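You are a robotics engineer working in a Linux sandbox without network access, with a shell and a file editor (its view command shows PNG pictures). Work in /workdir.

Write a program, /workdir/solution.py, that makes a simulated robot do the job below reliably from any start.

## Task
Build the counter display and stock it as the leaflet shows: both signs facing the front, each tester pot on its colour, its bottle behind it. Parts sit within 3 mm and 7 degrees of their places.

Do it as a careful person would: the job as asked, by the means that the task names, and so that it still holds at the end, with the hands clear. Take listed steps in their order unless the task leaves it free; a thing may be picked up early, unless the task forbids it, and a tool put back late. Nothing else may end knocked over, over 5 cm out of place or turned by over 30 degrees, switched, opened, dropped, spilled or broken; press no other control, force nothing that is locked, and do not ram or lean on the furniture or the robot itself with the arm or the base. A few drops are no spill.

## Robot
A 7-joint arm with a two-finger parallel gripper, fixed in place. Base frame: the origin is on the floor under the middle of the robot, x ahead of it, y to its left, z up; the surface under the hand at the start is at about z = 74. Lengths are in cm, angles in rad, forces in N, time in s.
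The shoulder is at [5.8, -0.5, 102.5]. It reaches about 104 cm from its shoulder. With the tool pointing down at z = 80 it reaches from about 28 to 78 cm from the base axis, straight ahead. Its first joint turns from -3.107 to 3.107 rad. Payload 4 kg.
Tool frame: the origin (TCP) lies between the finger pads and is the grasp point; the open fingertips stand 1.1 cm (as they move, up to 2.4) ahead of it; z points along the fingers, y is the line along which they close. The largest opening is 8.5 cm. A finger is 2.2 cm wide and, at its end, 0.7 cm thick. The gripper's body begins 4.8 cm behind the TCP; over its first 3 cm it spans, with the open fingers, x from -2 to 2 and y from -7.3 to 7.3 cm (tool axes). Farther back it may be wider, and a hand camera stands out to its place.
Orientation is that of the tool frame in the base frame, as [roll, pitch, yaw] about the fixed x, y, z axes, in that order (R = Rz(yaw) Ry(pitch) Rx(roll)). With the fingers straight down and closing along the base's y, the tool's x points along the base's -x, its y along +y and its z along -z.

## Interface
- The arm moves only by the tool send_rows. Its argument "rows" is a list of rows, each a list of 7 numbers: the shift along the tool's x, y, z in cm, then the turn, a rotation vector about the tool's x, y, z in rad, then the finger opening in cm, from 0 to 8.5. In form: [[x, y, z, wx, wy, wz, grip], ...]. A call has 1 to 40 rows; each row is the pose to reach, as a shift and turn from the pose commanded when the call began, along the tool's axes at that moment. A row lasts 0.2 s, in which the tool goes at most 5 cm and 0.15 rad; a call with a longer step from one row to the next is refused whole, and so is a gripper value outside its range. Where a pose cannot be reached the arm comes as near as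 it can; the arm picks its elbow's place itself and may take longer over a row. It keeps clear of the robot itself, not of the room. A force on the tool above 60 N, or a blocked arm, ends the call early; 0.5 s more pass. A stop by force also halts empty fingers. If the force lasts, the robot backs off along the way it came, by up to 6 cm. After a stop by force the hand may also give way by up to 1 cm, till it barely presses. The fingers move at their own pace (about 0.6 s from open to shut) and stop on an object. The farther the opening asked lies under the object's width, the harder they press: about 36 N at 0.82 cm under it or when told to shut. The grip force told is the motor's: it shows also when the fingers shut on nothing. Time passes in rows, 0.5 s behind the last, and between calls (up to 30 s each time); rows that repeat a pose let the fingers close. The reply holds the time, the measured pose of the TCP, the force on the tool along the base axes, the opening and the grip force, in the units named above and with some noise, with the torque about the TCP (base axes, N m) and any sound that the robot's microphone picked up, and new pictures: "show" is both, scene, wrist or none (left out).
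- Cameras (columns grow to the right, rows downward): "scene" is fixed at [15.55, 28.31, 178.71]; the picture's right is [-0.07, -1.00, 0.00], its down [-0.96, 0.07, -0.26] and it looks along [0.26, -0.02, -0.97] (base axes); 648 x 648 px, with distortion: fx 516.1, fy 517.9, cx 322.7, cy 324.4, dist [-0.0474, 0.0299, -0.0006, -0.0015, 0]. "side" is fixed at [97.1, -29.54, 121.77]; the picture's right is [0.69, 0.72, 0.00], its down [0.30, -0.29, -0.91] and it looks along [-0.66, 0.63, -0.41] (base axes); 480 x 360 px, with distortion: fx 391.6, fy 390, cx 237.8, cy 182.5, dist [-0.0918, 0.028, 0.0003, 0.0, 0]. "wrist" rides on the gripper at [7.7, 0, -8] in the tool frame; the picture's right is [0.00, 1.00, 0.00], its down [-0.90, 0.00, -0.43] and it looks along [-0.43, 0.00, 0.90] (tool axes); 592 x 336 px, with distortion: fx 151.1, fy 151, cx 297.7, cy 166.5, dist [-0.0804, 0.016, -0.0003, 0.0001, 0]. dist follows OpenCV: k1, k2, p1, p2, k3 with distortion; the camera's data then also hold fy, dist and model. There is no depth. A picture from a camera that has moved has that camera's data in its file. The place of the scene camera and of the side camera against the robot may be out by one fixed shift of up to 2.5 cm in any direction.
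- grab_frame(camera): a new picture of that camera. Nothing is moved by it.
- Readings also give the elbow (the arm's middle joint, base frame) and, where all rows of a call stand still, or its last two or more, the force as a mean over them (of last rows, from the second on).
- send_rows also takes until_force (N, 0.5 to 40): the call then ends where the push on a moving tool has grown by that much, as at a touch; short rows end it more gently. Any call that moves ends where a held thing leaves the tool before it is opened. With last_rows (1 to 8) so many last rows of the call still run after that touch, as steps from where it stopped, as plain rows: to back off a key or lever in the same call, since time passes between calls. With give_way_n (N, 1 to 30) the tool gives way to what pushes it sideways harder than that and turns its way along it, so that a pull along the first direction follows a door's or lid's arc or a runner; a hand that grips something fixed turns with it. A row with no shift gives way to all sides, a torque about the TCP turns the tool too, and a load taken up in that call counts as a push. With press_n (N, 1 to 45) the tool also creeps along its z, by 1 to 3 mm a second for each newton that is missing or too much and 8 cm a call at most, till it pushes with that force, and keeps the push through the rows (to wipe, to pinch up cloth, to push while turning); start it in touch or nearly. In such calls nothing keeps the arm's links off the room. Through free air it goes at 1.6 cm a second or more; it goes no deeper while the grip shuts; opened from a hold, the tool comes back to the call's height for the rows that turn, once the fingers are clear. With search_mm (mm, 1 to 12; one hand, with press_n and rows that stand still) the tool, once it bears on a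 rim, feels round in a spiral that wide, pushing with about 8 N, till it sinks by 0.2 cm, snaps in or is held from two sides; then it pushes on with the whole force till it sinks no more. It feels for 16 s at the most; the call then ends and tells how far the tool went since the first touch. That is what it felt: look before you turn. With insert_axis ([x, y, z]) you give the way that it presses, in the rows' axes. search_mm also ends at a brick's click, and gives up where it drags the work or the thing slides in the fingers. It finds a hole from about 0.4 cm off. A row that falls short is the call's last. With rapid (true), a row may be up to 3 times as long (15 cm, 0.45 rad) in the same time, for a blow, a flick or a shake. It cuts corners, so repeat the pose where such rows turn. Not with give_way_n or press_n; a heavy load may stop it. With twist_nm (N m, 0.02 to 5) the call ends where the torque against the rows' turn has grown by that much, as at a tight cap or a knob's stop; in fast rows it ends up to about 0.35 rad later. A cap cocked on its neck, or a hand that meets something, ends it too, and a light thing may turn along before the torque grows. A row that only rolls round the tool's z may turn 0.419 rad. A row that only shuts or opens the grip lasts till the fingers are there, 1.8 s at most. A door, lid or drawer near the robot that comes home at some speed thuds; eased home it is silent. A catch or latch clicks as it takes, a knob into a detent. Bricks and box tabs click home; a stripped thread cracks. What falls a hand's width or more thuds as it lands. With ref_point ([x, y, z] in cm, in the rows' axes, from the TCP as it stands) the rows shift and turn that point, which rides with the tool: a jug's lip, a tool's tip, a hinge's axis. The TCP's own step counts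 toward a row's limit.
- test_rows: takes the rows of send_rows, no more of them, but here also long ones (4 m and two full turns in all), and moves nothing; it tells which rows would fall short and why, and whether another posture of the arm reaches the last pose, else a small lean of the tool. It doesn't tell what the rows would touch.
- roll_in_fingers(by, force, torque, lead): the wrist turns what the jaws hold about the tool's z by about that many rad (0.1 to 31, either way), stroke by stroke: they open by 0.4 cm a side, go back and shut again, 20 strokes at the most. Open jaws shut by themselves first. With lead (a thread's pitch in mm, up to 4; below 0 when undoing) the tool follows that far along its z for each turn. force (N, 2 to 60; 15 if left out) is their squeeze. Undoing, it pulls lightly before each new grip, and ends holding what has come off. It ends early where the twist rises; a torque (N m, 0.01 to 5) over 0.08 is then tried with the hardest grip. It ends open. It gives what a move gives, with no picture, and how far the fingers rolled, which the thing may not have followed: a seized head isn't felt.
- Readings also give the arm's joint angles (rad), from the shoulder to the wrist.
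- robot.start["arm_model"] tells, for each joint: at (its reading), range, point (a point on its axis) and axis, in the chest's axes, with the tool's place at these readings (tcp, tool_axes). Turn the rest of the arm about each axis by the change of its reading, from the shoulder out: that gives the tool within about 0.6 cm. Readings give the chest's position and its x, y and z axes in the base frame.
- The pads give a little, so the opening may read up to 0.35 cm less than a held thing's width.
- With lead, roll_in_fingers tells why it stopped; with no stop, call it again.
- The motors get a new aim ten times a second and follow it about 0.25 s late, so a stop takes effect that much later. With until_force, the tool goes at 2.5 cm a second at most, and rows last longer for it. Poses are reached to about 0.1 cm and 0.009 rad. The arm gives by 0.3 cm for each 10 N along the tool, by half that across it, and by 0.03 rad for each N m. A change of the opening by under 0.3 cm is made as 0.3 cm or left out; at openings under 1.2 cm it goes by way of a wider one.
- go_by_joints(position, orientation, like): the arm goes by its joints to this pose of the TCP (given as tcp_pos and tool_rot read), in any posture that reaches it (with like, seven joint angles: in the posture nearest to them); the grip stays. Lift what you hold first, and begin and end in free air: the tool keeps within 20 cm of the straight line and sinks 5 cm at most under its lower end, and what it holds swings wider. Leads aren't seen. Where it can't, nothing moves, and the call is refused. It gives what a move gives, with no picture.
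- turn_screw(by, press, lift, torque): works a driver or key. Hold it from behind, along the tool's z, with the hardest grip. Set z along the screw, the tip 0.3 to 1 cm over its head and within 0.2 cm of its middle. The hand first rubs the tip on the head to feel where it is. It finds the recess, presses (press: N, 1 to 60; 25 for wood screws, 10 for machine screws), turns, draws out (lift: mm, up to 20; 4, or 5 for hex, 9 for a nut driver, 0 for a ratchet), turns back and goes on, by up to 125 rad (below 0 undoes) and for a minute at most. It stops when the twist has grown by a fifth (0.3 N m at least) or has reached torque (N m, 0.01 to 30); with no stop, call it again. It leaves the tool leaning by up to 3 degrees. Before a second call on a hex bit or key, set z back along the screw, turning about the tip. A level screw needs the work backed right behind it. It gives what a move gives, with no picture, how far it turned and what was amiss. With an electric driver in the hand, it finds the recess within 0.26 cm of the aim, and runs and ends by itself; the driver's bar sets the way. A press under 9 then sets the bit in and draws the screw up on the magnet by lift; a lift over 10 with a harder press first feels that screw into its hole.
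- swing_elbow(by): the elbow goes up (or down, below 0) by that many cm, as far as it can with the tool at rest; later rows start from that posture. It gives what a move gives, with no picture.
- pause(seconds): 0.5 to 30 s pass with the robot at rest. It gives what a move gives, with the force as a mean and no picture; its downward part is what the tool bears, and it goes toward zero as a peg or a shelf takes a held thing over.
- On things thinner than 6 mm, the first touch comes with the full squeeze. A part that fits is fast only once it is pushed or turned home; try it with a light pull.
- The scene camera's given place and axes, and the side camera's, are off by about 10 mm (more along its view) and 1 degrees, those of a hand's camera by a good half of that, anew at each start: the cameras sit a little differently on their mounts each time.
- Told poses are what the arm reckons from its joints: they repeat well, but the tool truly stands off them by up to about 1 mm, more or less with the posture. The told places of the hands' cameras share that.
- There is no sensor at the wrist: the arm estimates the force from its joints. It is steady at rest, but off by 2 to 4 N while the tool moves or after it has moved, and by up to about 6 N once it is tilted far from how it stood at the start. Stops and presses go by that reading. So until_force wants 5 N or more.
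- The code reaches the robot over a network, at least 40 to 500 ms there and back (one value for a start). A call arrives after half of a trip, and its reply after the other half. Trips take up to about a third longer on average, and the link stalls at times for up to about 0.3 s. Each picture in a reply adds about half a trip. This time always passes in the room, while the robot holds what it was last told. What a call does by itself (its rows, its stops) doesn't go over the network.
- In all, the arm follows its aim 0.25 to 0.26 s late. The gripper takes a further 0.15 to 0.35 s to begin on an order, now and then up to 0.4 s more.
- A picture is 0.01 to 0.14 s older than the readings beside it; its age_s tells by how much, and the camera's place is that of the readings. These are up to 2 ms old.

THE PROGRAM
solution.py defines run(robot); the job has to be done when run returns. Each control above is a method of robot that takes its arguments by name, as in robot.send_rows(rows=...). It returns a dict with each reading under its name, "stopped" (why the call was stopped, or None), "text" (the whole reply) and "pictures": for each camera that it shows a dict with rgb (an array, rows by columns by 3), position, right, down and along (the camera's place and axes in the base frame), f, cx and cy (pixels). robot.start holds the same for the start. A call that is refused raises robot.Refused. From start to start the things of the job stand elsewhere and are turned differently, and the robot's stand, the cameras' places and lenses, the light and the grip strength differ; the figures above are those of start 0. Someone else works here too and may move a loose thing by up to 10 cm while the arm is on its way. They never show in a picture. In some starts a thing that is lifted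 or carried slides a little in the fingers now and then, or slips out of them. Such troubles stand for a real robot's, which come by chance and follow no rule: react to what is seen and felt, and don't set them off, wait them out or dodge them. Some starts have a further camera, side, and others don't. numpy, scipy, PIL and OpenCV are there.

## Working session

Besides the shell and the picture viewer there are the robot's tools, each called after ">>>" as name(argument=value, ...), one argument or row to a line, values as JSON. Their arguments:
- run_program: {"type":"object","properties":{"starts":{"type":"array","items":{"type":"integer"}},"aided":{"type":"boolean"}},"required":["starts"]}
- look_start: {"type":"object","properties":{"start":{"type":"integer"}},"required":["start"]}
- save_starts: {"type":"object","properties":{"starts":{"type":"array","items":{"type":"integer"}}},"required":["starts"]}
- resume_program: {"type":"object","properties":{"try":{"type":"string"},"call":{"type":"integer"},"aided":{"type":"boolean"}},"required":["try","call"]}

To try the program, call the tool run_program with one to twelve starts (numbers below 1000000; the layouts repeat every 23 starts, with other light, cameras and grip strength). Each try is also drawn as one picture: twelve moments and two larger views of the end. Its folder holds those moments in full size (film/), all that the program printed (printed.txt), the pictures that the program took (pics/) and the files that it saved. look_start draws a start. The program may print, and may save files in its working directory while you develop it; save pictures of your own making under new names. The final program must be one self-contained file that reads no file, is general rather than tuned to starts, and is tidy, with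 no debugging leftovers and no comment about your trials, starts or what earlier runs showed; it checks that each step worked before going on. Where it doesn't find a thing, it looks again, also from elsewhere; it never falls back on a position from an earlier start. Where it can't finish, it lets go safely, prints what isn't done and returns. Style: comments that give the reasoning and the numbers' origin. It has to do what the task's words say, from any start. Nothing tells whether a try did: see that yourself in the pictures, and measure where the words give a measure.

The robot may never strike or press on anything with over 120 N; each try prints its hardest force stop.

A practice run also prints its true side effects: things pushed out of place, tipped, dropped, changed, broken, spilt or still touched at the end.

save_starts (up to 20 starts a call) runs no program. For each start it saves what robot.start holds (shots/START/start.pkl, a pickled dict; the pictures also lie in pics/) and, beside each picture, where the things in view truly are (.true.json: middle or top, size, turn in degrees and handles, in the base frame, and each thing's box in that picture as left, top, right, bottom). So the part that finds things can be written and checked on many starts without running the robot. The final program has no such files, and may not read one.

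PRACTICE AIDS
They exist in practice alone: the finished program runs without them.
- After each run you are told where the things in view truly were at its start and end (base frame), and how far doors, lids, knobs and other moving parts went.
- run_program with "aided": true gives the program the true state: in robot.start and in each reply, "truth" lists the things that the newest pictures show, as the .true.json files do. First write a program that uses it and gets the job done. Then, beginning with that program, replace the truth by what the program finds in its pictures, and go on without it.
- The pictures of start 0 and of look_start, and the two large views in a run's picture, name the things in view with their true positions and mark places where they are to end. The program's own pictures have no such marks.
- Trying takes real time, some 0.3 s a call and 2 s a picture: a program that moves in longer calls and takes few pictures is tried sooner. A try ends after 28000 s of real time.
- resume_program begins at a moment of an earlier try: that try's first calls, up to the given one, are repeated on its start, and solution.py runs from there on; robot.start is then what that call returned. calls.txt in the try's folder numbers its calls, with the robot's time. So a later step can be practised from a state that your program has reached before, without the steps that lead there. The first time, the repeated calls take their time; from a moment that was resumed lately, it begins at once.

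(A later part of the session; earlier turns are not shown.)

>>> run_program(
  starts=[1,2,3,4,5,8,9,14,16,21],
  aided=true,
)

```text
start 1: the program ran to its end; ended at 34 s after 10 calls; force stops 0; side effects: none; picture: runs/005_start1/film.png
truly, at the start (base frame, cm): display base middle [48.4, 37.6, 74.9], turned -146.0 degrees; display side middle [19.8, 64.3, 77.8], turned -45.0 degrees; display side middle [14.5, 59.0, 77.8], turned -45.0 degrees; display step middle [28.7, 61.2, 75.1], turned 45.0 degrees; header board middle [18.9, 70.9, 80.9], turned 45.0 degrees; front sign middle [27.9, 72.5, 76.0], turned 45.0 degrees; tester pot middle [57.8, 23.2, 76.0], turned -47.0 degrees; tester bottle middle [72.4, 25.8, 78.0], turned -47.0 degrees; tester pot middle [71.5, 35.8, 76.0], turned -47.0 degrees; tester bottle middle [58.7, 13.2, 78.0], turned -47.0 degrees; tester pot middle [53.3, 19.0, 76.0], turned -47.0 degrees; tester bottle middle [76.9, 30.0, 78.0], turned -47.0 degrees; tester pot middle [62.4, 27.4, 76.0], turned -47.0 degrees; tester bottle middle [63.3, 17.4, 78.0], turned -47.0 degrees; tester pot middle [67.0, 31.6, 76.0], turned -47.0 degrees; tester bottle middle [67.8, 21.6, 78.0], turned -47.0 degrees
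truly, at the end (base frame, cm): display base middle [48.4, 37.6, 74.9], turned -146.0 degrees; display side middle [19.8, 64.3, 77.8], turned -45.0 degrees; display side middle [14.5, 59.0, 77.8], turned -45.0 degrees; display step middle [28.7, 61.2, 75.1], turned 45.0 degrees; header board middle [18.9, 70.9, 80.9], turned 45.0 degrees; front sign middle [27.9, 72.5, 76.0], turned 45.0 degrees; tester pot middle [57.8, 23.2, 76.0], turned -47.0 degrees; tester bottle middle [72.4, 25.8, 78.0], turned -47.0 degrees; tester pot middle [71.5, 35.8, 76.0], turned -47.0 degrees; tester bottle middle [58.7, 13.2, 78.0], turned -47.0 degrees; tester pot middle [53.3, 19.0, 76.0], turned -47.0 degrees; tester bottle middle [76.9, 30.0, 78.0], turned -47.0 degrees; tester pot middle [62.4, 27.4, 76.0], turned -47.0 degrees; tester bottle middle [63.3, 17.4, 78.0], turned -47.0 degrees; tester pot middle [67.0, 31.6, 76.0], turned -47.0 degrees; tester bottle middle [67.8, 21.6, 78.0], turned -47.0 degrees
aim [44.4227257  41.78260852 74.        ] 47.39877581811048
go [ 37.14  33.86 100.  ] 0.83 got [0.06 0.03 0.  ] [-0.001  0.     0.006] q [ 1.299  0.115  0.532  2.046 -0.169  0.503  0.176] F [0.7, 2.2, -1.6] w 0.0 None t 4.7
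go [45.79 35.29 87.33] 0.73 got [ 0.02 -0.07 -0.01] [ 0.002 -0.003 -0.003] q [ 0.93   0.499  0.288  1.969 -0.532  0.283  0.496] F [-0.6, 2.4, -1.5] w 0.0 None t 6.7
go [48.43 37.57 84.1 ] -0.87 got [-0.07  0.03  0.01] [-0.004  0.003 -0.001] q [ 1.18   0.948  0.923  1.356 -0.761  1.213 -1.072] F [1.7, -0.4, 0.8] w 0.0 None t 10.3
go [47.65 35.22 83.72] -1.87 got [-0.01 -0.04 -0.01] [ 0.001  0.003 -0.002] q [ 1.187  0.838  0.986  1.756 -1.173  0.991 -1.569] F [1.5, 1.2, 0.9] w 0.0 None t 13.2
go [46.38 35.81 81.77] 0.73 got [0.   0.04 0.03] [ 0.    -0.005 -0.003] q [ 0.988  0.667  0.391  1.841 -0.607  0.426  0.538] F [0.0, 1.6, -0.2] w 0.0 None t 18.4
go [46.88 39.58 83.72] 2.23 got [ 0.02 -0.02 -0.01] [0.002 0.001 0.004] q [1.056 0.867 0.262 1.272 0.105 1.087 1.3  ] F [1.2, 0.7, -0.3] w 0.0 None t 22.1
go [50.4  34.99 81.47] 2.23 got [ 0.06 -0.01  0.01] [-0.002  0.003  0.005] q [ 0.38   0.899 -0.14   1.323 -0.332  1.028  1.944] F [-0.3, 0.5, 0.6] w 0.0 None t 24.3
go [ 50.84  10.28 100.  ] 0.23 got [-0.22  0.04 -0.08] [ 0.002 -0.006 -0.005] q [ 0.876  0.115  0.724  2.065 -0.209  0.492  0.204] F [0.8, 2.4, -1.1] w 0.0 None t 28.6
go [ 40.42  30.52 100.  ] 0.73 got [-0.01 -0.05  0.05] [-0.002  0.004  0.001] q [ 1.124  0.112  0.449  2.04  -0.138  0.508  0.14 ] F [0.6, 2.1, -1.2] w 0.0 None t 31.1
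go [ 21.57  43.28 100.  ] 1.23 got [-0.02 -0.   -0.04] [-0.     0.002  0.   ] q [ 1.374  0.112  0.171  2.039 -0.058  0.494  0.059] F [1.2, 0.2, -0.8] w 0.0 None t 33.5

start 2: the program ran to its end; ended at 35 s after 10 calls; force stops 0; side effects: none; picture: runs/005_start2/film.png
truly, at the start (base frame, cm): display base middle [49.7, 29.8, 74.9], turned -45.0 degrees; display side middle [26.9, 50.2, 77.8], turned -45.0 degrees; display side middle [21.6, 44.9, 77.8], turned -45.0 degrees; display step middle [35.7, 47.0, 75.1], turned 45.0 degrees; header board middle [26.0, 56.8, 80.9], turned 45.0 degrees; front sign middle [35.0, 58.3, 76.0], turned 45.0 degrees; tester pot middle [66.1, 9.1, 76.0], turned -46.0 degrees; tester bottle middle [80.6, 11.9, 78.0], turned -46.0 degrees; tester pot middle [79.6, 21.9, 76.0], turned -46.0 degrees; tester bottle middle [67.1, -1.0, 78.0], turned -46.0 degrees; tester pot middle [61.6, 4.8, 76.0], turned -46.0 degrees; tester bottle middle [86.2, 17.2, 78.0], turned 164.0 degrees; tester pot middle [70.6, 13.4, 76.0], turned -46.0 degrees; tester bottle middle [71.6, 3.3, 78.0], turned -46.0 degrees; tester pot middle [75.1, 17.7, 76.0], turned -46.0 degrees; tester bottle middle [76.1, 7.6, 78.0], turned -46.0 degrees
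truly, at the end (base frame, cm): display base middle [49.7, 29.8, 74.9], turned -45.0 degrees; display side middle [26.9, 50.2, 77.8], turned -45.0 degrees; display side middle [21.6, 44.9, 77.8], turned -45.0 degrees; display step middle [35.7, 47.0, 75.1], turned 45.0 degrees; header board middle [26.0, 56.8, 80.9], turned 45.0 degrees; front sign middle [35.0, 58.3, 76.0], turned 45.0 degrees; tester pot middle [66.1, 9.1, 76.0], turned -46.0 degrees; tester bottle middle [80.6, 11.9, 78.0], turned -46.0 degrees; tester pot middle [79.6, 21.9, 76.0], turned -46.0 degrees; tester bottle middle [67.1, -1.0, 78.0], turned -46.0 degrees; tester pot middle [61.6, 4.8, 76.0], turned -46.0 degrees; tester bottle middle [86.2, 17.2, 78.0], turned 164.0 degrees; tester pot middle [70.6, 13.4, 76.0], turned -46.0 degrees; tester bottle middle [71.6, 3.3, 78.0], turned -46.0 degrees; tester pot middle [75.1, 17.7, 76.0], turned -46.0 degrees; tester bottle middle [76.1, 7.6, 78.0], turned -46.0 degrees
aim [49.73394103 23.79034242 74.        ] 28.545259155668013
go [ 46.41  21.98 100.  ] 0.5 got [0.04 0.01 0.01] [0.001 0.002 0.002] q [ 1.07   0.119  0.646  2.047 -0.206  0.508  0.209] F [1.5, 0.3, 1.5] w 0.0 None t 5.2
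go [46.82 27.84 87.33] 0.6 got [-0.01 -0.03 -0.03] [ 0.002 -0.    -0.001] q [ 0.796  0.436  0.267  2.087 -0.576  0.223  0.557] F [1.7, -0.5, 1.1] w 0.0 None t 7.3
go [49.72 29.77 84.1 ] -1.0 got [0.02 0.05 0.05] [-0.005 -0.005  0.003] q [ 1.126  0.897  0.972  1.522 -0.78   1.143 -0.995] F [0.0, -0.7, -0.7] w 0.0 None t 11.0
go [48.66 27.54 83.72] -2.0 got [ 0.01 -0.09 -0.01] [ 0.002  0.005 -0.003] q [ 1.115  0.812  1.058  1.888 -1.22   0.991 -1.464] F [0.7, -0.1, 0.0] w 0.0 None t 13.8
go [47.47 28.28 81.77] 0.6 got [-0.04  0.07 -0.03] [ 0.001 -0.004 -0.002] q [ 0.869  0.609  0.382  1.97  -0.661  0.356  0.609] F [0.4, 1.2, 0.4] w 0.0 None t 19.1
go [48.45 31.95 83.72] 2.1 got [0.03 0.04 0.08] [0.004 0.004 0.001] q [0.986 0.798 0.321 1.433 0.07  1.005 1.309] F [-0.9, -0.4, -0.8] w 0.0 None t 22.8
go [51.35 26.96 81.47] 2.1 got [-0.   -0.07 -0.05] [-0.004 -0.003  0.004] q [ 0.236  0.827 -0.129  1.487 -0.363  0.946  2.005] F [-1.3, -0.9, 1.4] w 0.0 None t 25.1
go [ 51.78   4.52 100.  ] 0.1 got [-0.09  0.02  0.01] [-0.001  0.001 -0.003] q [ 0.759  0.122  0.744  2.053 -0.227  0.51   0.227] F [1.5, 0.8, 0.4] w 0.0 None t 29.5
go [ 44.    25.92 100.  ] 0.6 got [ 0.06  0.01 -0.01] [ 0.    -0.001 -0.001] q [ 1.016  0.112  0.469  2.046 -0.143  0.499  0.145] F [1.6, 0.1, 1.1] w 0.0 None t 32.1
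go [ 26.93  40.96 100.  ] 1.1 got [-0.03 -0.03  0.05] [-0.003  0.    -0.001] q [ 1.278  0.11   0.199  2.037 -0.054  0.501  0.054] F [1.8, -0.8, 2.1] w 0.0 None t 34.6

start 3: the program ran to its end; ended at 35 s after 10 calls; force stops 0; side effects: none; picture: runs/005_start3/film.png
truly, at the start (base frame, cm): display base middle [60.1, 35.7, 74.9], turned -52.0 degrees; display side middle [30.4, 53.7, 77.8], turned -45.0 degrees; display side middle [25.1, 48.4, 77.8], turned -45.0 degrees; display step middle [39.2, 50.6, 75.1], turned 45.0 degrees; header board middle [29.5, 60.3, 80.9], turned 45.0 degrees; front sign middle [38.5, 61.9, 76.0], turned 45.0 degrees; tester pot middle [68.0, 11.2, 76.0], turned -44.0 degrees; tester bottle middle [82.4, 14.6, 78.0], turned -44.0 degrees; tester pot middle [80.9, 24.6, 76.0], turned -44.0 degrees; tester bottle middle [69.4, 1.2, 78.0], turned -44.0 degrees; tester pot middle [63.7, 6.8, 76.0], turned -44.0 degrees; tester bottle middle [86.7, 19.0, 78.0], turned -44.0 degrees; tester pot middle [72.3, 15.7, 76.0], turned -44.0 degrees; tester bottle middle [73.7, 5.7, 78.0], turned -44.0 degrees; tester pot middle [76.6, 20.1, 76.0], turned -44.0 degrees; tester bottle middle [78.0, 10.1, 78.0], turned -44.0 degrees
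truly, at the end (base frame, cm): display base middle [60.1, 35.7, 74.9], turned -52.0 degrees; display side middle [30.4, 53.7, 77.8], turned -45.0 degrees; display side middle [25.1, 48.4, 77.8], turned -45.0 degrees; display step middle [39.2, 50.6, 75.1], turned 45.0 degrees; header board middle [29.5, 60.3, 80.9], turned 45.0 degrees; front sign middle [38.5, 61.9, 76.0], turned 45.0 degrees; tester pot middle [68.0, 11.2, 76.0], turned -44.0 degrees; tester bottle middle [82.4, 14.6, 78.0], turned -44.0 degrees; tester pot middle [80.9, 24.6, 76.0], turned -44.0 degrees; tester bottle middle [69.4, 1.2, 78.0], turned -44.0 degrees; tester pot middle [63.7, 6.8, 76.0], turned -44.0 degrees; tester bottle middle [86.7, 19.0, 78.0], turned -44.0 degrees; tester pot middle [72.3, 15.7, 76.0], turned -44.0 degrees; tester bottle middle [73.7, 5.7, 78.0], turned -44.0 degrees; tester pot middle [76.6, 20.1, 76.0], turned -44.0 degrees; tester bottle middle [78.0, 10.1, 78.0], turned -44.0 degrees
aim [60.18044102 25.87156022 74.        ] 25.52481950236896
go [ 47.51  19.82 100.  ] 0.45 got [0.01 0.04 0.02] [-0.     0.003 -0.003] q [ 0.948  0.117  0.564  2.044 -0.171  0.508  0.169] F [-2.5, 1.0, -1.5] w 0.0 None t 5.2
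go [57.19 33.78 87.33] 0.58 got [-0.04  0.03  0.02] [-0.    -0.     0.006] q [ 0.787  0.642  0.321  1.684 -0.483  0.436  0.419] F [-0.7, 0.2, -0.6] w 0.0 None t 7.7
go [60.12 35.67 84.1 ] -1.02 got [ 0.05 -0.04  0.05] [ 0.003 -0.005 -0.004] q [ 0.88   1.073  0.82   0.951 -0.719  1.354 -1.246] F [-2.4, -0.6, -0.7] w 0.0 None t 11.3
go [59.03 33.45 83.72] -2.02 got [ 0.05  0.01 -0.03] [0.001 0.001 0.001] q [ 0.925  0.93   0.873  1.438 -1.077  1.038 -1.785] F [-1.9, 1.0, -0.5] w 0.0 None t 14.2
go [57.84 34.21 81.77] 0.58 got [-0.05  0.03  0.07] [-0.004 -0.005 -0.004] q [ 0.812  0.798  0.382  1.538 -0.49   0.586  0.377] F [-1.1, 1.1, -1.2] w 0.0 None t 19.4
go [58.88 37.87 83.72] 2.08 got [ 0.01 -0.05 -0.07] [0.004 0.004 0.007] q [0.836 1.063 0.237 0.831 0.086 1.321 1.354] F [-1.7, -0.1, -0.2] w 0.0 None t 23.1
go [61.71 32.84 81.47] 2.08 got [-0.05  0.03  0.05] [-0.002  0.003 -0.007] q [ 0.305  1.07  -0.108  0.925 -0.319  1.229  1.834] F [-0.7, 2.2, -0.2] w 0.0 None t 25.4
go [ 51.84   3.83 100.  ] 0.08 got [ 0.14 -0.1   0.  ] [ 0.003 -0.003  0.001] q [ 0.698  0.124  0.702  2.051 -0.236  0.504  0.241] F [-0.9, 1.9, -2.3] w 0.0 None t 29.7
go [ 44.39  25.34 100.  ] 0.58 got [-0.12  0.08 -0.14] [-0.005 -0.001  0.006] q [ 0.972  0.113  0.431  2.046 -0.122  0.497  0.127] F [-0.9, -0.6, -2.8] w 0.0 None t 32.1
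go [ 27.55  40.64 100.  ] 1.08 got [0.1  0.05 0.05] [ 0.003 -0.    -0.008] q [ 1.23   0.112  0.168  2.035 -0.051  0.494  0.047] F [-1.8, 1.0, -1.1] w 0.0 None t 34.6

start 4: the program ran to its end; ended at 35 s after 10 calls; force stops 0; side effects: none; picture: runs/005_start4/film.png
truly, at the start (base frame, cm): display base middle [39.0, 36.9, 74.9], turned 131.0 degrees; display side middle [11.1, 55.9, 77.8], turned -46.0 degrees; display side middle [5.7, 50.7, 77.8], turned -46.0 degrees; display step middle [19.9, 52.6, 75.1], turned 44.0 degrees; header board middle [10.3, 62.5, 80.9], turned 44.0 degrees; front sign middle [19.4, 63.9, 76.0], turned 44.0 degrees; tester pot middle [51.7, 15.4, 76.0], turned -44.0 degrees; tester bottle middle [66.0, 18.8, 78.0], turned -44.0 degrees; tester pot middle [64.6, 28.8, 76.0], turned -44.0 degrees; tester bottle middle [53.2, 5.3, 78.0], turned -44.0 degrees; tester pot middle [47.2, 9.2, 76.0], turned 0.0 degrees; tester bottle middle [70.3, 23.3, 78.0], turned -44.0 degrees; tester pot middle [56.0, 19.8, 76.0], turned -44.0 degrees; tester bottle middle [57.5, 9.8, 78.0], turned -44.0 degrees; tester pot middle [60.3, 24.3, 76.0], turned -44.0 degrees; tester bottle middle [61.8, 14.3, 78.0], turned -44.0 degrees
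truly, at the end (base frame, cm): display base middle [39.0, 36.9, 74.9], turned 131.0 degrees; display side middle [11.1, 55.9, 77.8], turned -46.0 degrees; display side middle [5.7, 50.7, 77.8], turned -46.0 degrees; display step middle [19.9, 52.6, 75.1], turned 44.0 degrees; header board middle [10.3, 62.5, 80.9], turned 44.0 degrees; front sign middle [19.4, 63.9, 76.0], turned 44.0 degrees; tester pot middle [51.7, 15.4, 76.0], turned -44.0 degrees; tester bottle middle [66.0, 18.8, 78.0], turned -44.0 degrees; tester pot middle [64.6, 28.8, 76.0], turned -44.0 degrees; tester bottle middle [53.2, 5.3, 78.0], turned -44.0 degrees; tester pot middle [47.2, 9.2, 76.0], turned 0.0 degrees; tester bottle middle [70.3, 23.3, 78.0], turned -44.0 degrees; tester pot middle [56.0, 19.8, 76.0], turned -44.0 degrees; tester bottle middle [57.5, 9.8, 78.0], turned -44.0 degrees; tester pot middle [60.3, 24.3, 76.0], turned -44.0 degrees; tester bottle middle [61.8, 14.3, 78.0], turned -44.0 degrees
aim [33.92697235 27.74097027 74.        ] 44.80855956979657
go [ 38.64  32.42 100.  ] 0.78 got [-0.02  0.02 -0.04] [ 0.     0.002 -0.001] q [ 1.269  0.115  0.546  2.046 -0.168  0.503  0.166] F [0.6, 0.6, 0.3] w 0.0 None t 4.8
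go [36.68 34.3  87.33] 0.84 got [ 0.02 -0.07  0.03] [-0.    -0.002 -0.001] q [ 0.997  0.377  0.204  2.189 -0.513  0.162  0.506] F [0.6, 1.6, 0.8] w 0.0 None t 7.0
go [39.03 36.87 84.1 ] -0.76 got [0.01 0.06 0.02] [-0.003  0.002  0.003] q [ 1.398  0.838  0.969  1.644 -0.764  1.084 -0.96 ] F [1.4, 0.6, 0.1] w 0.0 None t 10.8
go [38.53 34.45 83.72] -1.76 got [ 0.01 -0.    0.02] [ 0.002  0.001 -0.002] q [ 1.377  0.749  1.052  2.002 -1.223  0.932 -1.393] F [0.0, 0.9, 2.2] w 0.0 None t 13.8
go [37.2  34.88 81.77] 0.84 got [-0.05 -0.04 -0.09] [ 0.001 -0.006  0.001] q [ 1.059  0.553  0.3    2.084 -0.637  0.267  0.613] F [1.0, 0.3, 0.3] w 0.0 None t 19.3
go [37.26 38.69 83.72] 2.34 got [0.07 0.11 0.06] [-0.     0.005  0.002] q [1.234 0.735 0.283 1.562 0.12  0.944 1.253] F [0.9, 0.3, -2.0] w 0.0 None t 23.0
go [41.29 34.54 81.47] 2.34 got [ 0.05 -0.03  0.01] [-0.002 -0.007 -0.001] q [ 0.419  0.775 -0.188  1.618 -0.337  0.867  2.016] F [-1.2, 0.0, 1.1] w 0.0 None t 25.4
go [ 49.35  15.39 100.  ] 0.34 got [-0.01 -0.06 -0.06] [ 0.004  0.004 -0.   ] q [ 0.935  0.12   0.675  2.051 -0.22   0.508  0.223] F [0.6, 1.3, -0.2] w 0.0 None t 29.9
go [ 36.66  34.29 100.  ] 0.84 got [ 0.02 -0.03 -0.04] [-0.005 -0.002 -0.003] q [ 1.206  0.112  0.405  2.042 -0.106  0.499  0.106] F [1.0, 0.8, 0.9] w 0.0 None t 32.4
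go [ 16.47  44.79 100.  ] 1.34 got [-0.01 -0.    0.04] [0.002 0.005 0.004] q [ 1.548  0.11   0.239  2.039 -0.094  0.499  0.098] F [0.2, 0.6, 1.0] w 0.0 None t 35.0

start 5: the program ran to its end; ended at 35 s after 10 calls; force stops 0; side effects: none; picture: runs/005_start5/film.png
truly, at the start (base frame, cm): display base middle [50.1, 37.4, 74.9], turned 136.0 degrees; display side middle [23.3, 53.7, 77.8], turned -45.0 degrees; display side middle [18.0, 48.4, 77.8], turned -45.0 degrees; display step middle [32.2, 50.6, 75.1], turned 45.0 degrees; header board middle [22.4, 60.3, 80.9], turned 45.0 degrees; front sign middle [31.5, 61.9, 76.0], turned 45.0 degrees; tester pot middle [62.7, 11.2, 76.0], turned -46.0 degrees; tester bottle middle [77.2, 14.0, 78.0], turned -46.0 degrees; tester pot middle [76.7, 22.3, 76.0], turned -145.0 degrees; tester bottle middle [63.8, 1.1, 78.0], turned -46.0 degrees; tester pot middle [58.3, 6.9, 76.0], turned -46.0 degrees; tester bottle middle [81.7, 18.3, 78.0], turned -46.0 degrees; tester pot middle [67.2, 15.5, 76.0], turned -46.0 degrees; tester bottle middle [68.3, 5.4, 78.0], turned -46.0 degrees; tester pot middle [71.7, 19.8, 76.0], turned -46.0 degrees; tester bottle middle [72.7, 9.7, 78.0], turned -46.0 degrees
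truly, at the end (base frame, cm): display base middle [50.1, 37.4, 74.9], turned 136.0 degrees; display side middle [23.3, 53.7, 77.8], turned -45.0 degrees; display side middle [18.0, 48.4, 77.8], turned -45.0 degrees; display step middle [32.2, 50.6, 75.1], turned 45.0 degrees; header board middle [22.4, 60.3, 80.9], turned 45.0 degrees; front sign middle [31.5, 61.9, 76.0], turned 45.0 degrees; tester pot middle [62.7, 11.2, 76.0], turned -46.0 degrees; tester bottle middle [77.2, 14.0, 78.0], turned -46.0 degrees; tester pot middle [76.7, 22.3, 76.0], turned -145.0 degrees; tester bottle middle [63.8, 1.1, 78.0], turned -46.0 degrees; tester pot middle [58.3, 6.9, 76.0], turned -46.0 degrees; tester bottle middle [81.7, 18.3, 78.0], turned -46.0 degrees; tester pot middle [67.2, 15.5, 76.0], turned -46.0 degrees; tester bottle middle [68.3, 5.4, 78.0], turned -46.0 degrees; tester pot middle [71.7, 19.8, 76.0], turned -46.0 degrees; tester bottle middle [72.7, 9.7, 78.0], turned -46.0 degrees
aim [45.25204947 29.35591536 74.        ] 36.79216627831072
go [ 42.84  27.55 100.  ] 0.64 got [ 0.   -0.04  0.03] [0.005 0.    0.   ] q [ 0.344  0.127 -0.321  2.026  0.089  0.494 -0.08 ] F [2.3, 0.1, 1.3] w 0.0 None t 5.2
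go [47.44 35.15 87.33] 0.7 got [-0.03 -0.01 -0.1 ] [-0.006 -0.    -0.001] q [ 0.588  0.525 -0.164  1.909  0.319  0.29  -0.295] F [1.3, -0.1, 1.0] w 0.0 None t 7.4
go [50.12 37.37 84.1 ] -0.9 got [ 0.01 -0.03  0.03] [-0.001  0.001  0.002] q [ 0.829  0.827  0.25   1.292 -0.211  1.051 -1.447] F [-0.4, 1.6, 0.4] w 0.0 None t 11.1
go [49.3  35.04 83.72] -1.9 got [-0.06 -0.03  0.07] [ 0.004 -0.001 -0.   ] q [ 0.771  0.674  0.305  1.705 -0.661  0.649 -1.943] F [3.4, 1.1, 0.0] w 0.0 None t 14.1
go [48.04 35.65 81.77] 0.7 got [ 0.06  0.09 -0.08] [ 0.    -0.003 -0.001] q [ 0.597  0.677 -0.159  1.78   0.262  0.4   -0.23 ] F [0.9, 1.6, 0.1] w 0.0 None t 19.4
go [48.63 39.41 83.72] 2.2 got [ 0.04 -0.06  0.06] [-0.     0.002 -0.001] q [ 0.682  0.939 -0.45   1.196  0.677  1.258  0.941] F [0.9, 0.9, -0.3] w 0.0 None t 23.2
go [52.04 34.75 81.47] 2.2 got [-0.02 -0.   -0.09] [-0.002  0.     0.   ] q [ 0.066  1.072 -0.815  1.264  0.346  1.045  1.47 ] F [0.8, 1.7, -1.3] w 0.0 None t 25.6
go [ 51.05   9.29 100.  ] 0.2 got [ 0.03 -0.01  0.05] [0.003 0.002 0.002] q [-0.079  0.127 -0.304  2.021  0.082  0.499 -0.072] F [1.4, 1.6, 0.7] w 0.0 None t 29.9
go [ 41.08  29.75 100.  ] 0.7 got [-0.02 -0.   -0.12] [-0.002 -0.003 -0.006] q [ 0.258  0.145 -0.503  2.021  0.194  0.499 -0.185] F [2.0, -2.7, -0.4] w 0.0 None t 32.5
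go [ 22.52  42.93 100.  ] 1.2 got [-0.06 -0.03  0.07] [-0.002  0.002  0.006] q [ 0.574  0.168 -0.707  2.012  0.255  0.515 -0.227] F [3.2, 0.5, -0.3] w 0.0 None t 35.1

start 8: the program ran to its end; ended at 38 s after 10 calls; force stops 0; side effects: none; picture: runs/005_start8/film.png
truly, at the start (base frame, cm): display base middle [44.0, 40.6, 74.9], turned -62.0 degrees; display side middle [15.9, 61.0, 77.8], turned -49.0 degrees; display side middle [10.3, 56.1, 77.8], turned -49.0 degrees; display step middle [24.5, 57.3, 75.1], turned 41.0 degrees; header board middle [15.4, 67.6, 80.9], turned 41.0 degrees; front sign middle [24.5, 68.6, 76.0], turned 41.0 degrees; tester pot middle [55.2, 18.3, 76.0], turned -45.0 degrees; tester bottle middle [69.6, 21.5, 78.0], turned -45.0 degrees; tester pot middle [70.8, 31.2, 76.0], turned -125.0 degrees; tester bottle middle [56.6, 8.2, 78.0], turned -45.0 degrees; tester pot middle [50.9, 13.8, 76.0], turned -45.0 degrees; tester bottle middle [74.0, 25.9, 78.0], turned -45.0 degrees; tester pot middle [59.6, 22.7, 76.0], turned -45.0 degrees; tester bottle middle [60.9, 12.6, 78.0], turned -45.0 degrees; tester pot middle [63.9, 27.1, 76.0], turned -45.0 degrees; tester bottle middle [65.3, 17.0, 78.0], turned -45.0 degrees
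truly, at the end (base frame, cm): display base middle [44.0, 40.6, 74.9], turned -62.0 degrees; display side middle [15.9, 61.0, 77.8], turned -49.0 degrees; display side middle [10.3, 56.1, 77.8], turned -49.0 degrees; display step middle [24.5, 57.3, 75.1], turned 41.0 degrees; header board middle [15.4, 67.6, 80.9], turned 41.0 degrees; front sign middle [24.5, 68.6, 76.0], turned 41.0 degrees; tester pot middle [55.2, 18.3, 76.0], turned -45.0 degrees; tester bottle middle [69.6, 21.5, 78.0], turned -45.0 degrees; tester pot middle [70.8, 31.2, 76.0], turned -125.0 degrees; tester bottle middle [56.6, 8.2, 78.0], turned -45.0 degrees; tester pot middle [50.9, 13.8, 76.0], turned -45.0 degrees; tester bottle middle [74.0, 25.9, 78.0], turned -45.0 degrees; tester pot middle [59.6, 22.7, 76.0], turned -45.0 degrees; tester bottle middle [60.9, 12.6, 78.0], turned -45.0 degrees; tester pot middle [63.9, 27.1, 76.0], turned -45.0 degrees; tester bottle middle [65.3, 17.0, 78.0], turned -45.0 degrees
aim [40.12077554 36.43809098 74.        ] 46.88104904287375
go [ 37.44  33.58 100.  ] 0.82 got [0.02 0.01 0.03] [-0.006 -0.002 -0.002] q [ 1.087  0.112  0.3    2.037 -0.079  0.501  0.079] F [-1.5, -2.2, 2.8] w 0.0 None t 4.9
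go [41.62 38.06 87.33] 0.82 got [-0.07  0.05 -0.06] [ 0.003 -0.001 -0.003] q [ 0.915  0.475  0.134  1.998 -0.284  0.236  0.269] F [-1.4, -2.5, 2.8] w 0.0 None t 7.3
go [44.03 40.57 84.1 ] -0.78 got [-0.02  0.02  0.02] [-0.003  0.003  0.011] q [ 1.22   0.874  0.768  1.4   -0.632  1.122 -1.129] F [-1.8, -1.1, 0.8] w 0.0 None t 11.3
go [43.48 38.16 83.72] -1.78 got [-0.01 -0.04 -0.01] [-0.002  0.002 -0.007] q [ 1.211  0.757  0.834  1.791 -1.075  0.869 -1.614] F [-0.1, -2.2, 3.2] w 0.0 None t 14.6
go [42.15 38.63 81.77] 0.82 got [-0.    0.02 -0.02] [ 0.003 -0.003  0.003] q [ 0.962  0.634  0.211  1.874 -0.374  0.361  0.344] F [-0.9, -1.3, 2.6] w 0.0 None t 20.2
go [42.31 42.43 83.72] 2.32 got [-0.02  0.03  0.04] [ 0.     0.002 -0.005] q [1.049 0.84  0.058 1.309 0.276 1.091 1.164] F [-1.2, -0.4, 0.9] w 0.0 None t 24.2
go [46.23 38.19 81.47] 2.32 got [0.1  0.05 0.  ] [0.003 0.002 0.005] q [ 0.344  0.913 -0.372  1.363 -0.127  0.974  1.81 ] F [0.6, -2.7, 3.3] w 0.0 None t 26.9
go [ 49.69  14.4  100.  ] 0.32 got [-0.17 -0.07  0.  ] [ 0.001 -0.001 -0.   ] q [ 0.735  0.106  0.466  2.051 -0.136  0.497  0.136] F [-3.0, -1.7, 0.9] w 0.0 None t 31.6
go [ 37.43  33.58 100.  ] 0.82 got [ 0.04  0.11 -0.08] [-0.005 -0.002 -0.001] q [ 0.998  0.115  0.199  2.035 -0.051  0.497  0.051] F [-0.8, -4.0, 2.3] w 0.0 None t 34.5
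go [ 17.48  44.54 100.  ] 1.32 got [ 0.02 -0.01  0.03] [0.006 0.002 0.003] q [ 1.246e+00  1.130e-01 -7.200e-02  2.035e+00  5.000e-03  4.890e-01
  2.000e-03] F [-0.5, -3.5, 1.3] w 0.0 None t 37.3

start 9: the program ran to its end; ended at 36 s after 10 calls; force stops 0; side effects: none; picture: runs/005_start9/film.png
truly, at the start (base frame, cm): display base middle [43.4, 32.4, 74.9], turned 58.0 degrees; display side middle [12.7, 57.3, 77.8], turned -45.0 degrees; display side middle [7.4, 52.0, 77.8], turned -45.0 degrees; display step middle [21.6, 54.1, 75.1], turned 45.0 degrees; header board middle [11.8, 63.8, 80.9], turned 45.0 degrees; front sign middle [20.9, 65.4, 76.0], turned 45.0 degrees; tester pot middle [52.0, 15.1, 76.0], turned -45.0 degrees; tester bottle middle [66.4, 18.3, 78.0], turned -45.0 degrees; tester pot middle [64.8, 29.1, 76.0], turned -68.0 degrees; tester bottle middle [53.3, 5.1, 78.0], turned -45.0 degrees; tester pot middle [47.6, 10.7, 76.0], turned -45.0 degrees; tester bottle middle [70.8, 22.8, 78.0], turned -45.0 degrees; tester pot middle [56.4, 19.5, 76.0], turned -45.0 degrees; tester bottle middle [57.7, 9.5, 78.0], turned -45.0 degrees; tester pot middle [60.7, 24.0, 76.0], turned -45.0 degrees; tester bottle middle [62.0, 13.9, 78.0], turned -45.0 degrees
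truly, at the end (base frame, cm): display base middle [43.4, 32.4, 74.9], turned 58.0 degrees; display side middle [12.7, 57.3, 77.8], turned -45.0 degrees; display side middle [7.4, 52.0, 77.8], turned -45.0 degrees; display step middle [21.6, 54.1, 75.1], turned 45.0 degrees; header board middle [11.8, 63.8, 80.9], turned 45.0 degrees; front sign middle [20.9, 65.4, 76.0], turned 45.0 degrees; tester pot middle [52.0, 15.1, 76.0], turned -45.0 degrees; tester bottle middle [66.4, 18.3, 78.0], turned -45.0 degrees; tester pot middle [64.8, 29.1, 76.0], turned -68.0 degrees; tester bottle middle [53.3, 5.1, 78.0], turned -45.0 degrees; tester pot middle [47.6, 10.7, 76.0], turned -45.0 degrees; tester bottle middle [70.8, 22.8, 78.0], turned -45.0 degrees; tester pot middle [56.4, 19.5, 76.0], turned -45.0 degrees; tester bottle middle [57.7, 9.5, 78.0], turned -45.0 degrees; tester pot middle [60.7, 24.0, 76.0], turned -45.0 degrees; tester bottle middle [62.0, 13.9, 78.0], turned -45.0 degrees
aim [39.78035653 32.71796009 74.        ] 44.08470384158934
go [ 39.04  32.   100.  ] 0.77 got [0.08 0.03 0.01] [-0.002 -0.    -0.004] q [ 0.19   0.164 -0.656  2.012  0.257  0.513 -0.241] F [0.9, -0.8, -1.0] w 0.0 None t 5.1
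go [40.77 30.12 87.33] 0.71 got [-0.06 -0.03 -0.02] [-0.001 -0.004  0.004] q [ 0.524  0.393 -0.239  2.178  0.616  0.168 -0.593] F [1.5, -0.4, -0.2] w 0.0 None t 7.3
go [43.43 32.37 84.1 ] -0.89 got [0.04 0.07 0.04] [ 0.003  0.001 -0.004] q [ 0.75   0.658  0.065  1.63  -0.058  0.853 -1.55 ] F [1.1, -1.3, -0.9] w 0.0 None t 11.2
go [42.63 30.03 83.72] -1.89 got [-0.01 -0.05 -0.02] [-0.001  0.002  0.004] q [ 0.625  0.534  0.094  1.977 -0.562  0.466 -1.95 ] F [1.6, 0.4, -0.8] w 0.0 None t 14.3
go [41.36 30.63 81.77] 0.71 got [-0.03  0.05 -0.02] [ 0.001 -0.004 -0.   ] q [ 0.539  0.562 -0.237  2.065  0.538  0.255 -0.513] F [0.3, 0.2, -0.6] w 0.0 None t 19.7
go [41.91 34.39 83.72] 2.21 got [ 0.02  0.03 -0.05] [-0.005  0.003  0.004] q [ 0.55   0.852 -0.688  1.538  0.84   1.204  0.693] F [-0.2, -0.3, -1.5] w 0.0 None t 23.6
go [45.37 29.77 81.47] 2.21 got [-0.02 -0.06  0.06] [ 0.006  0.003 -0.004] q [-0.148  1.054 -1.038  1.597  0.56   0.935  1.283] F [1.6, 0.1, -0.2] w 0.0 None t 26.2
go [ 50.95   9.76 100.  ] 0.21 got [-0.01  0.04  0.07] [ 0.001 -0.004  0.001] q [-0.318  0.15  -0.593  2.019  0.208  0.499 -0.192] F [0.0, 0.7, -1.1] w 0.0 None t 30.7
go [ 40.77  30.12 100.  ] 0.71 got [-0.01  0.   -0.1 ] [-0.002  0.003  0.   ] q [ 0.051  0.18  -0.756  2.012  0.305  0.517 -0.283] F [1.3, 0.5, -1.2] w 0.0 None t 33.4
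go [ 22.07  43.1  100.  ] 1.21 got [ 0.04  0.04 -0.07] [-0.001  0.001 -0.004] q [ 0.405  0.22  -0.942  2.009  0.431  0.538 -0.401] F [1.6, -0.7, -0.4] w 0.0 None t 36.0

start 14: the program ran to its end; ended at 34 s after 10 calls; force stops 0; side effects: none; picture: runs/005_start14/film.png
truly, at the start (base frame, cm): display base middle [52.2, 34.7, 74.9], turned 152.0 degrees; display side middle [26.9, 57.3, 77.8], turned -45.0 degrees; display side middle [21.6, 52.0, 77.8], turned -45.0 degrees; display step middle [35.7, 54.1, 75.1], turned 45.0 degrees; header board middle [26.0, 63.8, 80.9], turned 45.0 degrees; front sign middle [35.0, 65.4, 76.0], turned 45.0 degrees; tester pot middle [66.0, 15.4, 76.0], turned -45.0 degrees; tester bottle middle [80.4, 18.6, 78.0], turned -45.0 degrees; tester pot middle [79.1, 28.6, 76.0], turned -45.0 degrees; tester bottle middle [67.3, 5.4, 78.0], turned -45.0 degrees; tester pot middle [61.6, 9.5, 76.0], turned -134.0 degrees; tester bottle middle [84.8, 22.9, 78.0], turned -45.0 degrees; tester pot middle [71.4, 19.6, 76.0], turned 161.0 degrees; tester bottle middle [71.6, 9.8, 78.0], turned -45.0 degrees; tester pot middle [74.7, 24.2, 76.0], turned -45.0 degrees; tester bottle middle [76.0, 14.2, 78.0], turned -45.0 degrees
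truly, at the end (base frame, cm): display base middle [52.2, 34.7, 74.9], turned 152.0 degrees; display side middle [26.9, 57.3, 77.8], turned -45.0 degrees; display side middle [21.6, 52.0, 77.8], turned -45.0 degrees; display step middle [35.7, 54.1, 75.1], turned 45.0 degrees; header board middle [26.0, 63.8, 80.9], turned 45.0 degrees; front sign middle [35.0, 65.4, 76.0], turned 45.0 degrees; tester pot middle [66.0, 15.4, 76.0], turned -45.0 degrees; tester bottle middle [80.4, 18.6, 78.0], turned -45.0 degrees; tester pot middle [79.1, 28.6, 76.0], turned -45.0 degrees; tester bottle middle [67.3, 5.4, 78.0], turned -45.0 degrees; tester pot middle [61.6, 9.5, 76.0], turned -134.0 degrees; tester bottle middle [84.8, 22.9, 78.0], turned -45.0 degrees; tester pot middle [71.4, 19.6, 76.0], turned 161.0 degrees; tester bottle middle [71.6, 9.8, 78.0], turned -45.0 degrees; tester pot middle [74.7, 24.2, 76.0], turned -45.0 degrees; tester bottle middle [76.0, 14.2, 78.0], turned -45.0 degrees
aim [47.953636   32.59962024 74.        ] 37.848607639425495
go [ 42.32  28.22 100.  ] 0.66 got [-0.    0.04  0.04] [ 0.003 -0.004 -0.001] q [ 1.091  0.11   0.482  2.049 -0.143  0.494  0.145] F [1.8, 0.7, 0.4] w 0.0 None t 5.0
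go [49.41 32.61 87.33] 0.64 got [-0.05 -0.04 -0.04] [ 0.001  0.004 -0.001] q [ 0.813  0.515  0.244  1.927 -0.456  0.3    0.424] F [0.3, -0.7, 1.1] w 0.0 None t 7.0
go [52.22 34.67 84.1 ] -0.96 got [ 0.01  0.05 -0.01] [-0.002  0.003  0.003] q [ 1.058  0.948  0.862  1.304 -0.719  1.211 -1.112] F [1.1, -0.2, 1.9] w 0.0 None t 10.6
go [51.26 32.39 83.72] -1.96 got [ 0.06 -0.07  0.01] [ 0.001 -0.002 -0.001] q [ 1.072  0.829  0.929  1.719 -1.136  0.96  -1.607] F [1.4, -0.6, 0.4] w 0.0 None t 13.4
go [50.04 33.08 81.77] 0.64 got [-0.06  0.   -0.02] [-0.003 -0.002 -0.003] q [ 0.876  0.679  0.346  1.799 -0.522  0.438  0.454] F [-0.6, 0.1, 0.6] w 0.0 None t 18.6
go [50.85 36.79 83.72] 2.14 got [0.02 0.05 0.01] [0.002 0.002 0.007] q [0.935 0.887 0.201 1.218 0.148 1.119 1.278] F [0.6, -1.7, 3.0] w 0.0 None t 22.2
go [53.98 31.94 81.47] 2.14 got [-0.03 -0.05  0.04] [-0.002  0.    -0.006] q [ 0.283  0.92  -0.188  1.283 -0.283  1.035  1.892] F [-0.7, 0.1, 0.5] w 0.0 None t 24.4
go [ 51.52   6.61 100.  ] 0.14 got [-0.03  0.02 -0.05] [0.    0.003 0.004] q [ 0.724  0.12   0.654  2.049 -0.204  0.508  0.209] F [1.3, 0.4, 1.2] w 0.0 None t 28.7
go [ 42.78  27.63 100.  ] 0.64 got [ 0.08 -0.01 -0.05] [-0.002 -0.003 -0.002] q [ 0.988  0.113  0.386  2.044 -0.11   0.494  0.11 ] F [-0.9, -2.0, 0.9] w 0.0 None t 31.1
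go [ 25.03  41.88 100.  ] 1.14 got [0.02 0.01 0.05] [ 0.001 -0.004  0.   ] q [ 1.248  0.11   0.117  2.039 -0.03   0.49   0.033] F [-0.4, -0.7, 0.0] w 0.0 None t 33.5

start 16: the program ran to its end; ended at 33 s after 10 calls; force stops 0; side effects: none; picture: runs/005_start16/film.png
truly, at the start (base frame, cm): display base middle [52.8, 33.9, 74.9], turned 14.0 degrees; display side middle [26.9, 56.5, 77.8], turned -40.0 degrees; display side middle [22.0, 50.8, 77.8], turned -40.0 degrees; display step middle [35.9, 54.1, 75.1], turned 50.0 degrees; header board middle [25.4, 63.0, 80.9], turned 50.0 degrees; front sign middle [34.3, 65.3, 76.0], turned 50.0 degrees; tester pot middle [66.3, 15.2, 76.0], turned -47.0 degrees; tester bottle middle [80.9, 17.8, 78.0], turned -47.0 degrees; tester pot middle [80.0, 27.8, 76.0], turned -47.0 degrees; tester bottle middle [67.2, 5.1, 78.0], turned -47.0 degrees; tester pot middle [61.8, 11.0, 76.0], turned -47.0 degrees; tester bottle middle [85.4, 22.0, 78.0], turned -47.0 degrees; tester pot middle [70.9, 18.3, 76.0], turned -139.0 degrees; tester bottle middle [71.8, 9.3, 78.0], turned -47.0 degrees; tester pot middle [75.5, 23.6, 76.0], turned -47.0 degrees; tester bottle middle [76.3, 13.6, 78.0], turned -47.0 degrees
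truly, at the end (base frame, cm): display base middle [52.8, 33.9, 74.9], turned 14.0 degrees; display side middle [26.9, 56.5, 77.8], turned -40.0 degrees; display side middle [22.0, 50.8, 77.8], turned -40.0 degrees; display step middle [35.9, 54.1, 75.1], turned 50.0 degrees; header board middle [25.4, 63.0, 80.9], turned 50.0 degrees; front sign middle [34.3, 65.3, 76.0], turned 50.0 degrees; tester pot middle [66.3, 15.2, 76.0], turned -47.0 degrees; tester bottle middle [80.9, 17.8, 78.0], turned -47.0 degrees; tester pot middle [80.0, 27.8, 76.0], turned -47.0 degrees; tester bottle middle [67.2, 5.1, 78.0], turned -47.0 degrees; tester pot middle [61.8, 11.0, 76.0], turned -47.0 degrees; tester bottle middle [85.4, 22.0, 78.0], turned -47.0 degrees; tester pot middle [70.9, 18.3, 76.0], turned -139.0 degrees; tester bottle middle [71.8, 9.3, 78.0], turned -47.0 degrees; tester pot middle [75.5, 23.6, 76.0], turned -47.0 degrees; tester bottle middle [76.3, 13.6, 78.0], turned -47.0 degrees
aim [51.34758944 27.88293548 74.        ] 31.586168917243583
go [ 45.19  24.09 100.  ] 0.55 got [-0.03 -0.06 -0.01] [ 0.005 -0.002  0.   ] q [ 0.232  0.129 -0.346  2.03   0.099  0.489 -0.087] F [1.3, 1.0, 0.9] w 0.0 None t 5.2
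go [49.98 31.86 87.33] 0.63 got [ 0.01  0.   -0.02] [ 0.    -0.001 -0.002] q [ 0.52   0.52  -0.147  1.916  0.278  0.278 -0.257] F [-1.8, 0.8, 0.9] w 0.0 None t 7.2
go [52.82 33.87 84.1 ] -0.97 got [ 0.01 -0.01 -0.02] [-0.003  0.     0.004] q [ 0.773  0.829  0.284  1.293 -0.239  1.054 -1.428] F [0.0, 0.8, 0.0] w 0.0 None t 10.7
go [51.82 31.61 83.72] -1.97 got [-0.07 -0.07  0.01] [-0.001  0.006 -0.001] q [ 0.719  0.681  0.344  1.698 -0.684  0.672 -1.929] F [-0.5, 1.1, 0.7] w 0.0 None t 13.5
go [50.61 32.31 81.77] 0.63 got [0.06 0.09 0.04] [-0.003 -0.007 -0.004] q [ 0.545  0.672 -0.127  1.784  0.234  0.394 -0.211] F [-1.7, 0.0, 1.5] w 0.0 None t 18.7
go [51.48 36.02 83.72] 2.13 got [ 0.01 -0.02  0.02] [0.005 0.009 0.001] q [ 0.611  0.934 -0.433  1.197  0.654  1.25   0.958] F [-0.9, -0.2, 0.1] w 0.0 None t 22.2
go [54.53 31.11 81.47] 2.13 got [ 0.06  0.01 -0.05] [-0.002 -0.005  0.002] q [-0.003  1.063 -0.794  1.267  0.325  1.037  1.485] F [-1.5, 1.5, 1.0] w 0.0 None t 24.4
go [ 51.63   5.82 100.  ] 0.13 got [-0.04  0.04  0.05] [-0.    -0.003  0.001] q [-0.124  0.124 -0.276  2.028  0.084  0.494 -0.077] F [-1.2, 0.0, 0.1] w 0.0 None t 28.6
go [ 43.25  26.98 100.  ] 0.63 got [ 0.03 -0.04  0.01] [-0.004  0.001  0.   ] q [ 0.194  0.143 -0.482  2.016  0.169  0.506 -0.155] F [-1.4, -0.4, 1.2] w 0.0 None t 31.0
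go [ 25.76  41.54 100.  ] 1.13 got [-0.03  0.04  0.05] [0.006 0.003 0.002] q [ 0.52   0.164 -0.681  2.018  0.248  0.503 -0.229] F [-0.7, -0.4, 1.2] w 0.0 None t 33.4

start 21: the program ran to its end; ended at 35 s after 10 calls; force stops 0; side effects: none; picture: runs/005_start21/film.png
truly, at the start (base frame, cm): display base middle [49.4, 26.8, 74.9], turned -56.0 degrees; display side middle [23.3, 46.7, 77.8], turned -45.0 degrees; display side middle [18.0, 41.4, 77.8], turned -45.0 degrees; display step middle [32.2, 43.5, 75.1], turned 45.0 degrees; header board middle [22.4, 53.2, 80.9], turned 45.0 degrees; front sign middle [31.5, 54.8, 76.0], turned 45.0 degrees; tester pot middle [61.5, 5.4, 76.0], turned -45.0 degrees; tester bottle middle [75.9, 8.5, 78.0], turned -45.0 degrees; tester pot middle [74.7, 18.5, 76.0], turned -45.0 degrees; tester bottle middle [62.8, -4.7, 78.0], turned -45.0 degrees; tester pot middle [57.1, 1.0, 76.0], turned -45.0 degrees; tester bottle middle [80.3, 12.9, 78.0], turned -45.0 degrees; tester pot middle [66.9, 8.1, 76.0], turned 158.0 degrees; tester bottle middle [67.2, -0.3, 78.0], turned -45.0 degrees; tester pot middle [70.3, 14.1, 76.0], turned -45.0 degrees; tester bottle middle [71.6, 4.1, 78.0], turned -45.0 degrees
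truly, at the end (base frame, cm): display base middle [49.4, 26.8, 74.9], turned -56.0 degrees; display side middle [23.3, 46.7, 77.8], turned -45.0 degrees; display side middle [18.0, 41.4, 77.8], turned -45.0 degrees; display step middle [32.2, 43.5, 75.1], turned 45.0 degrees; header board middle [22.4, 53.2, 80.9], turned 45.0 degrees; front sign middle [31.5, 54.8, 76.0], turned 45.0 degrees; tester pot middle [61.5, 5.4, 76.0], turned -45.0 degrees; tester bottle middle [75.9, 8.5, 78.0], turned -45.0 degrees; tester pot middle [74.7, 18.5, 76.0], turned -45.0 degrees; tester bottle middle [62.8, -4.7, 78.0], turned -45.0 degrees; tester pot middle [57.1, 1.0, 76.0], turned -45.0 degrees; tester bottle middle [80.3, 12.9, 78.0], turned -45.0 degrees; tester pot middle [66.9, 8.1, 76.0], turned 158.0 degrees; tester bottle middle [67.2, -0.3, 78.0], turned -45.0 degrees; tester pot middle [70.3, 14.1, 76.0], turned -45.0 degrees; tester bottle middle [71.6, 4.1, 78.0], turned -45.0 degrees
aim [45.79277882 21.01950779 74.        ] 27.844097178014557
go [ 46.67  21.49 100.  ] 0.49 got [-0.01  0.04  0.04] [-0.001  0.002  0.001] q [-0.003  0.148 -0.546  2.016  0.187  0.508 -0.171] F [-1.7, 0.3, -0.1] w 0.0 None t 5.4
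go [46.44 24.97 87.33] 0.55 got [ 0.   -0.03 -0.04] [ 0.005 -0.005 -0.002] q [ 0.379  0.415 -0.218  2.136  0.539  0.175 -0.518] F [-1.5, -0.3, 0.7] w 0.0 None t 7.5
go [49.42 26.77 84.1 ] -1.05 got [ 0.03 -0.03 -0.03] [-0.008  0.005 -0.   ] q [ 0.63   0.693  0.127  1.564 -0.099  0.901 -1.515] F [0.0, 1.7, 1.4] w 0.0 None t 11.1
go [48.26 24.58 83.72] -2.05 got [ 0.04 -0.03 -0.02] [ 0.002 -0.003  0.001] q [ 0.513  0.557  0.155  1.936 -0.609  0.494 -1.918] F [-0.2, 2.1, 0.8] w 0.0 None t 14.0
go [47.1  25.38 81.77] 0.55 got [-0.04  0.03  0.08] [ 0.003  0.002 -0.   ] q [ 0.396  0.579 -0.213  2.012  0.421  0.283 -0.393] F [-0.1, -0.4, 0.0] w 0.0 None t 19.3
go [48.24 29.01 83.72] 2.05 got [ 0.03  0.02 -0.07] [ 0.002  0.    -0.004] q [ 0.429  0.85  -0.611  1.485  0.789  1.187  0.745] F [0.4, -0.1, 0.4] w 0.0 None t 23.0
go [50.92 23.89 81.47] 2.05 got [-0.01 -0.04  0.01] [-0.001 -0.002  0.007] q [-0.258  1.045 -0.986  1.538  0.513  0.949  1.33 ] F [0.2, 0.3, 1.1] w 0.0 None t 25.3
go [ 51.93   2.45 100.  ] 0.05 got [-0.07  0.04  0.15] [-0.003 -0.002 -0.006] q [-0.387  0.138 -0.497  2.021  0.185  0.501 -0.18 ] F [-0.1, -0.1, 0.4] w 0.0 None t 29.5
go [ 45.14  24.17 100.  ] 0.55 got [-0.07  0.03  0.  ] [-0.003  0.002  0.003] q [-0.045  0.166 -0.677  2.012  0.257  0.513 -0.236] F [-0.7, -0.4, 0.5] w 0.0 None t 32.0
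go [ 28.76  39.97 100.  ] 1.05 got [ 0.01  0.02 -0.01] [ 0.005 -0.003  0.001] q [ 0.29   0.197 -0.874  2.016  0.374  0.517 -0.342] F [1.0, -0.6, 0.7] w 0.0 None t 34.5
```

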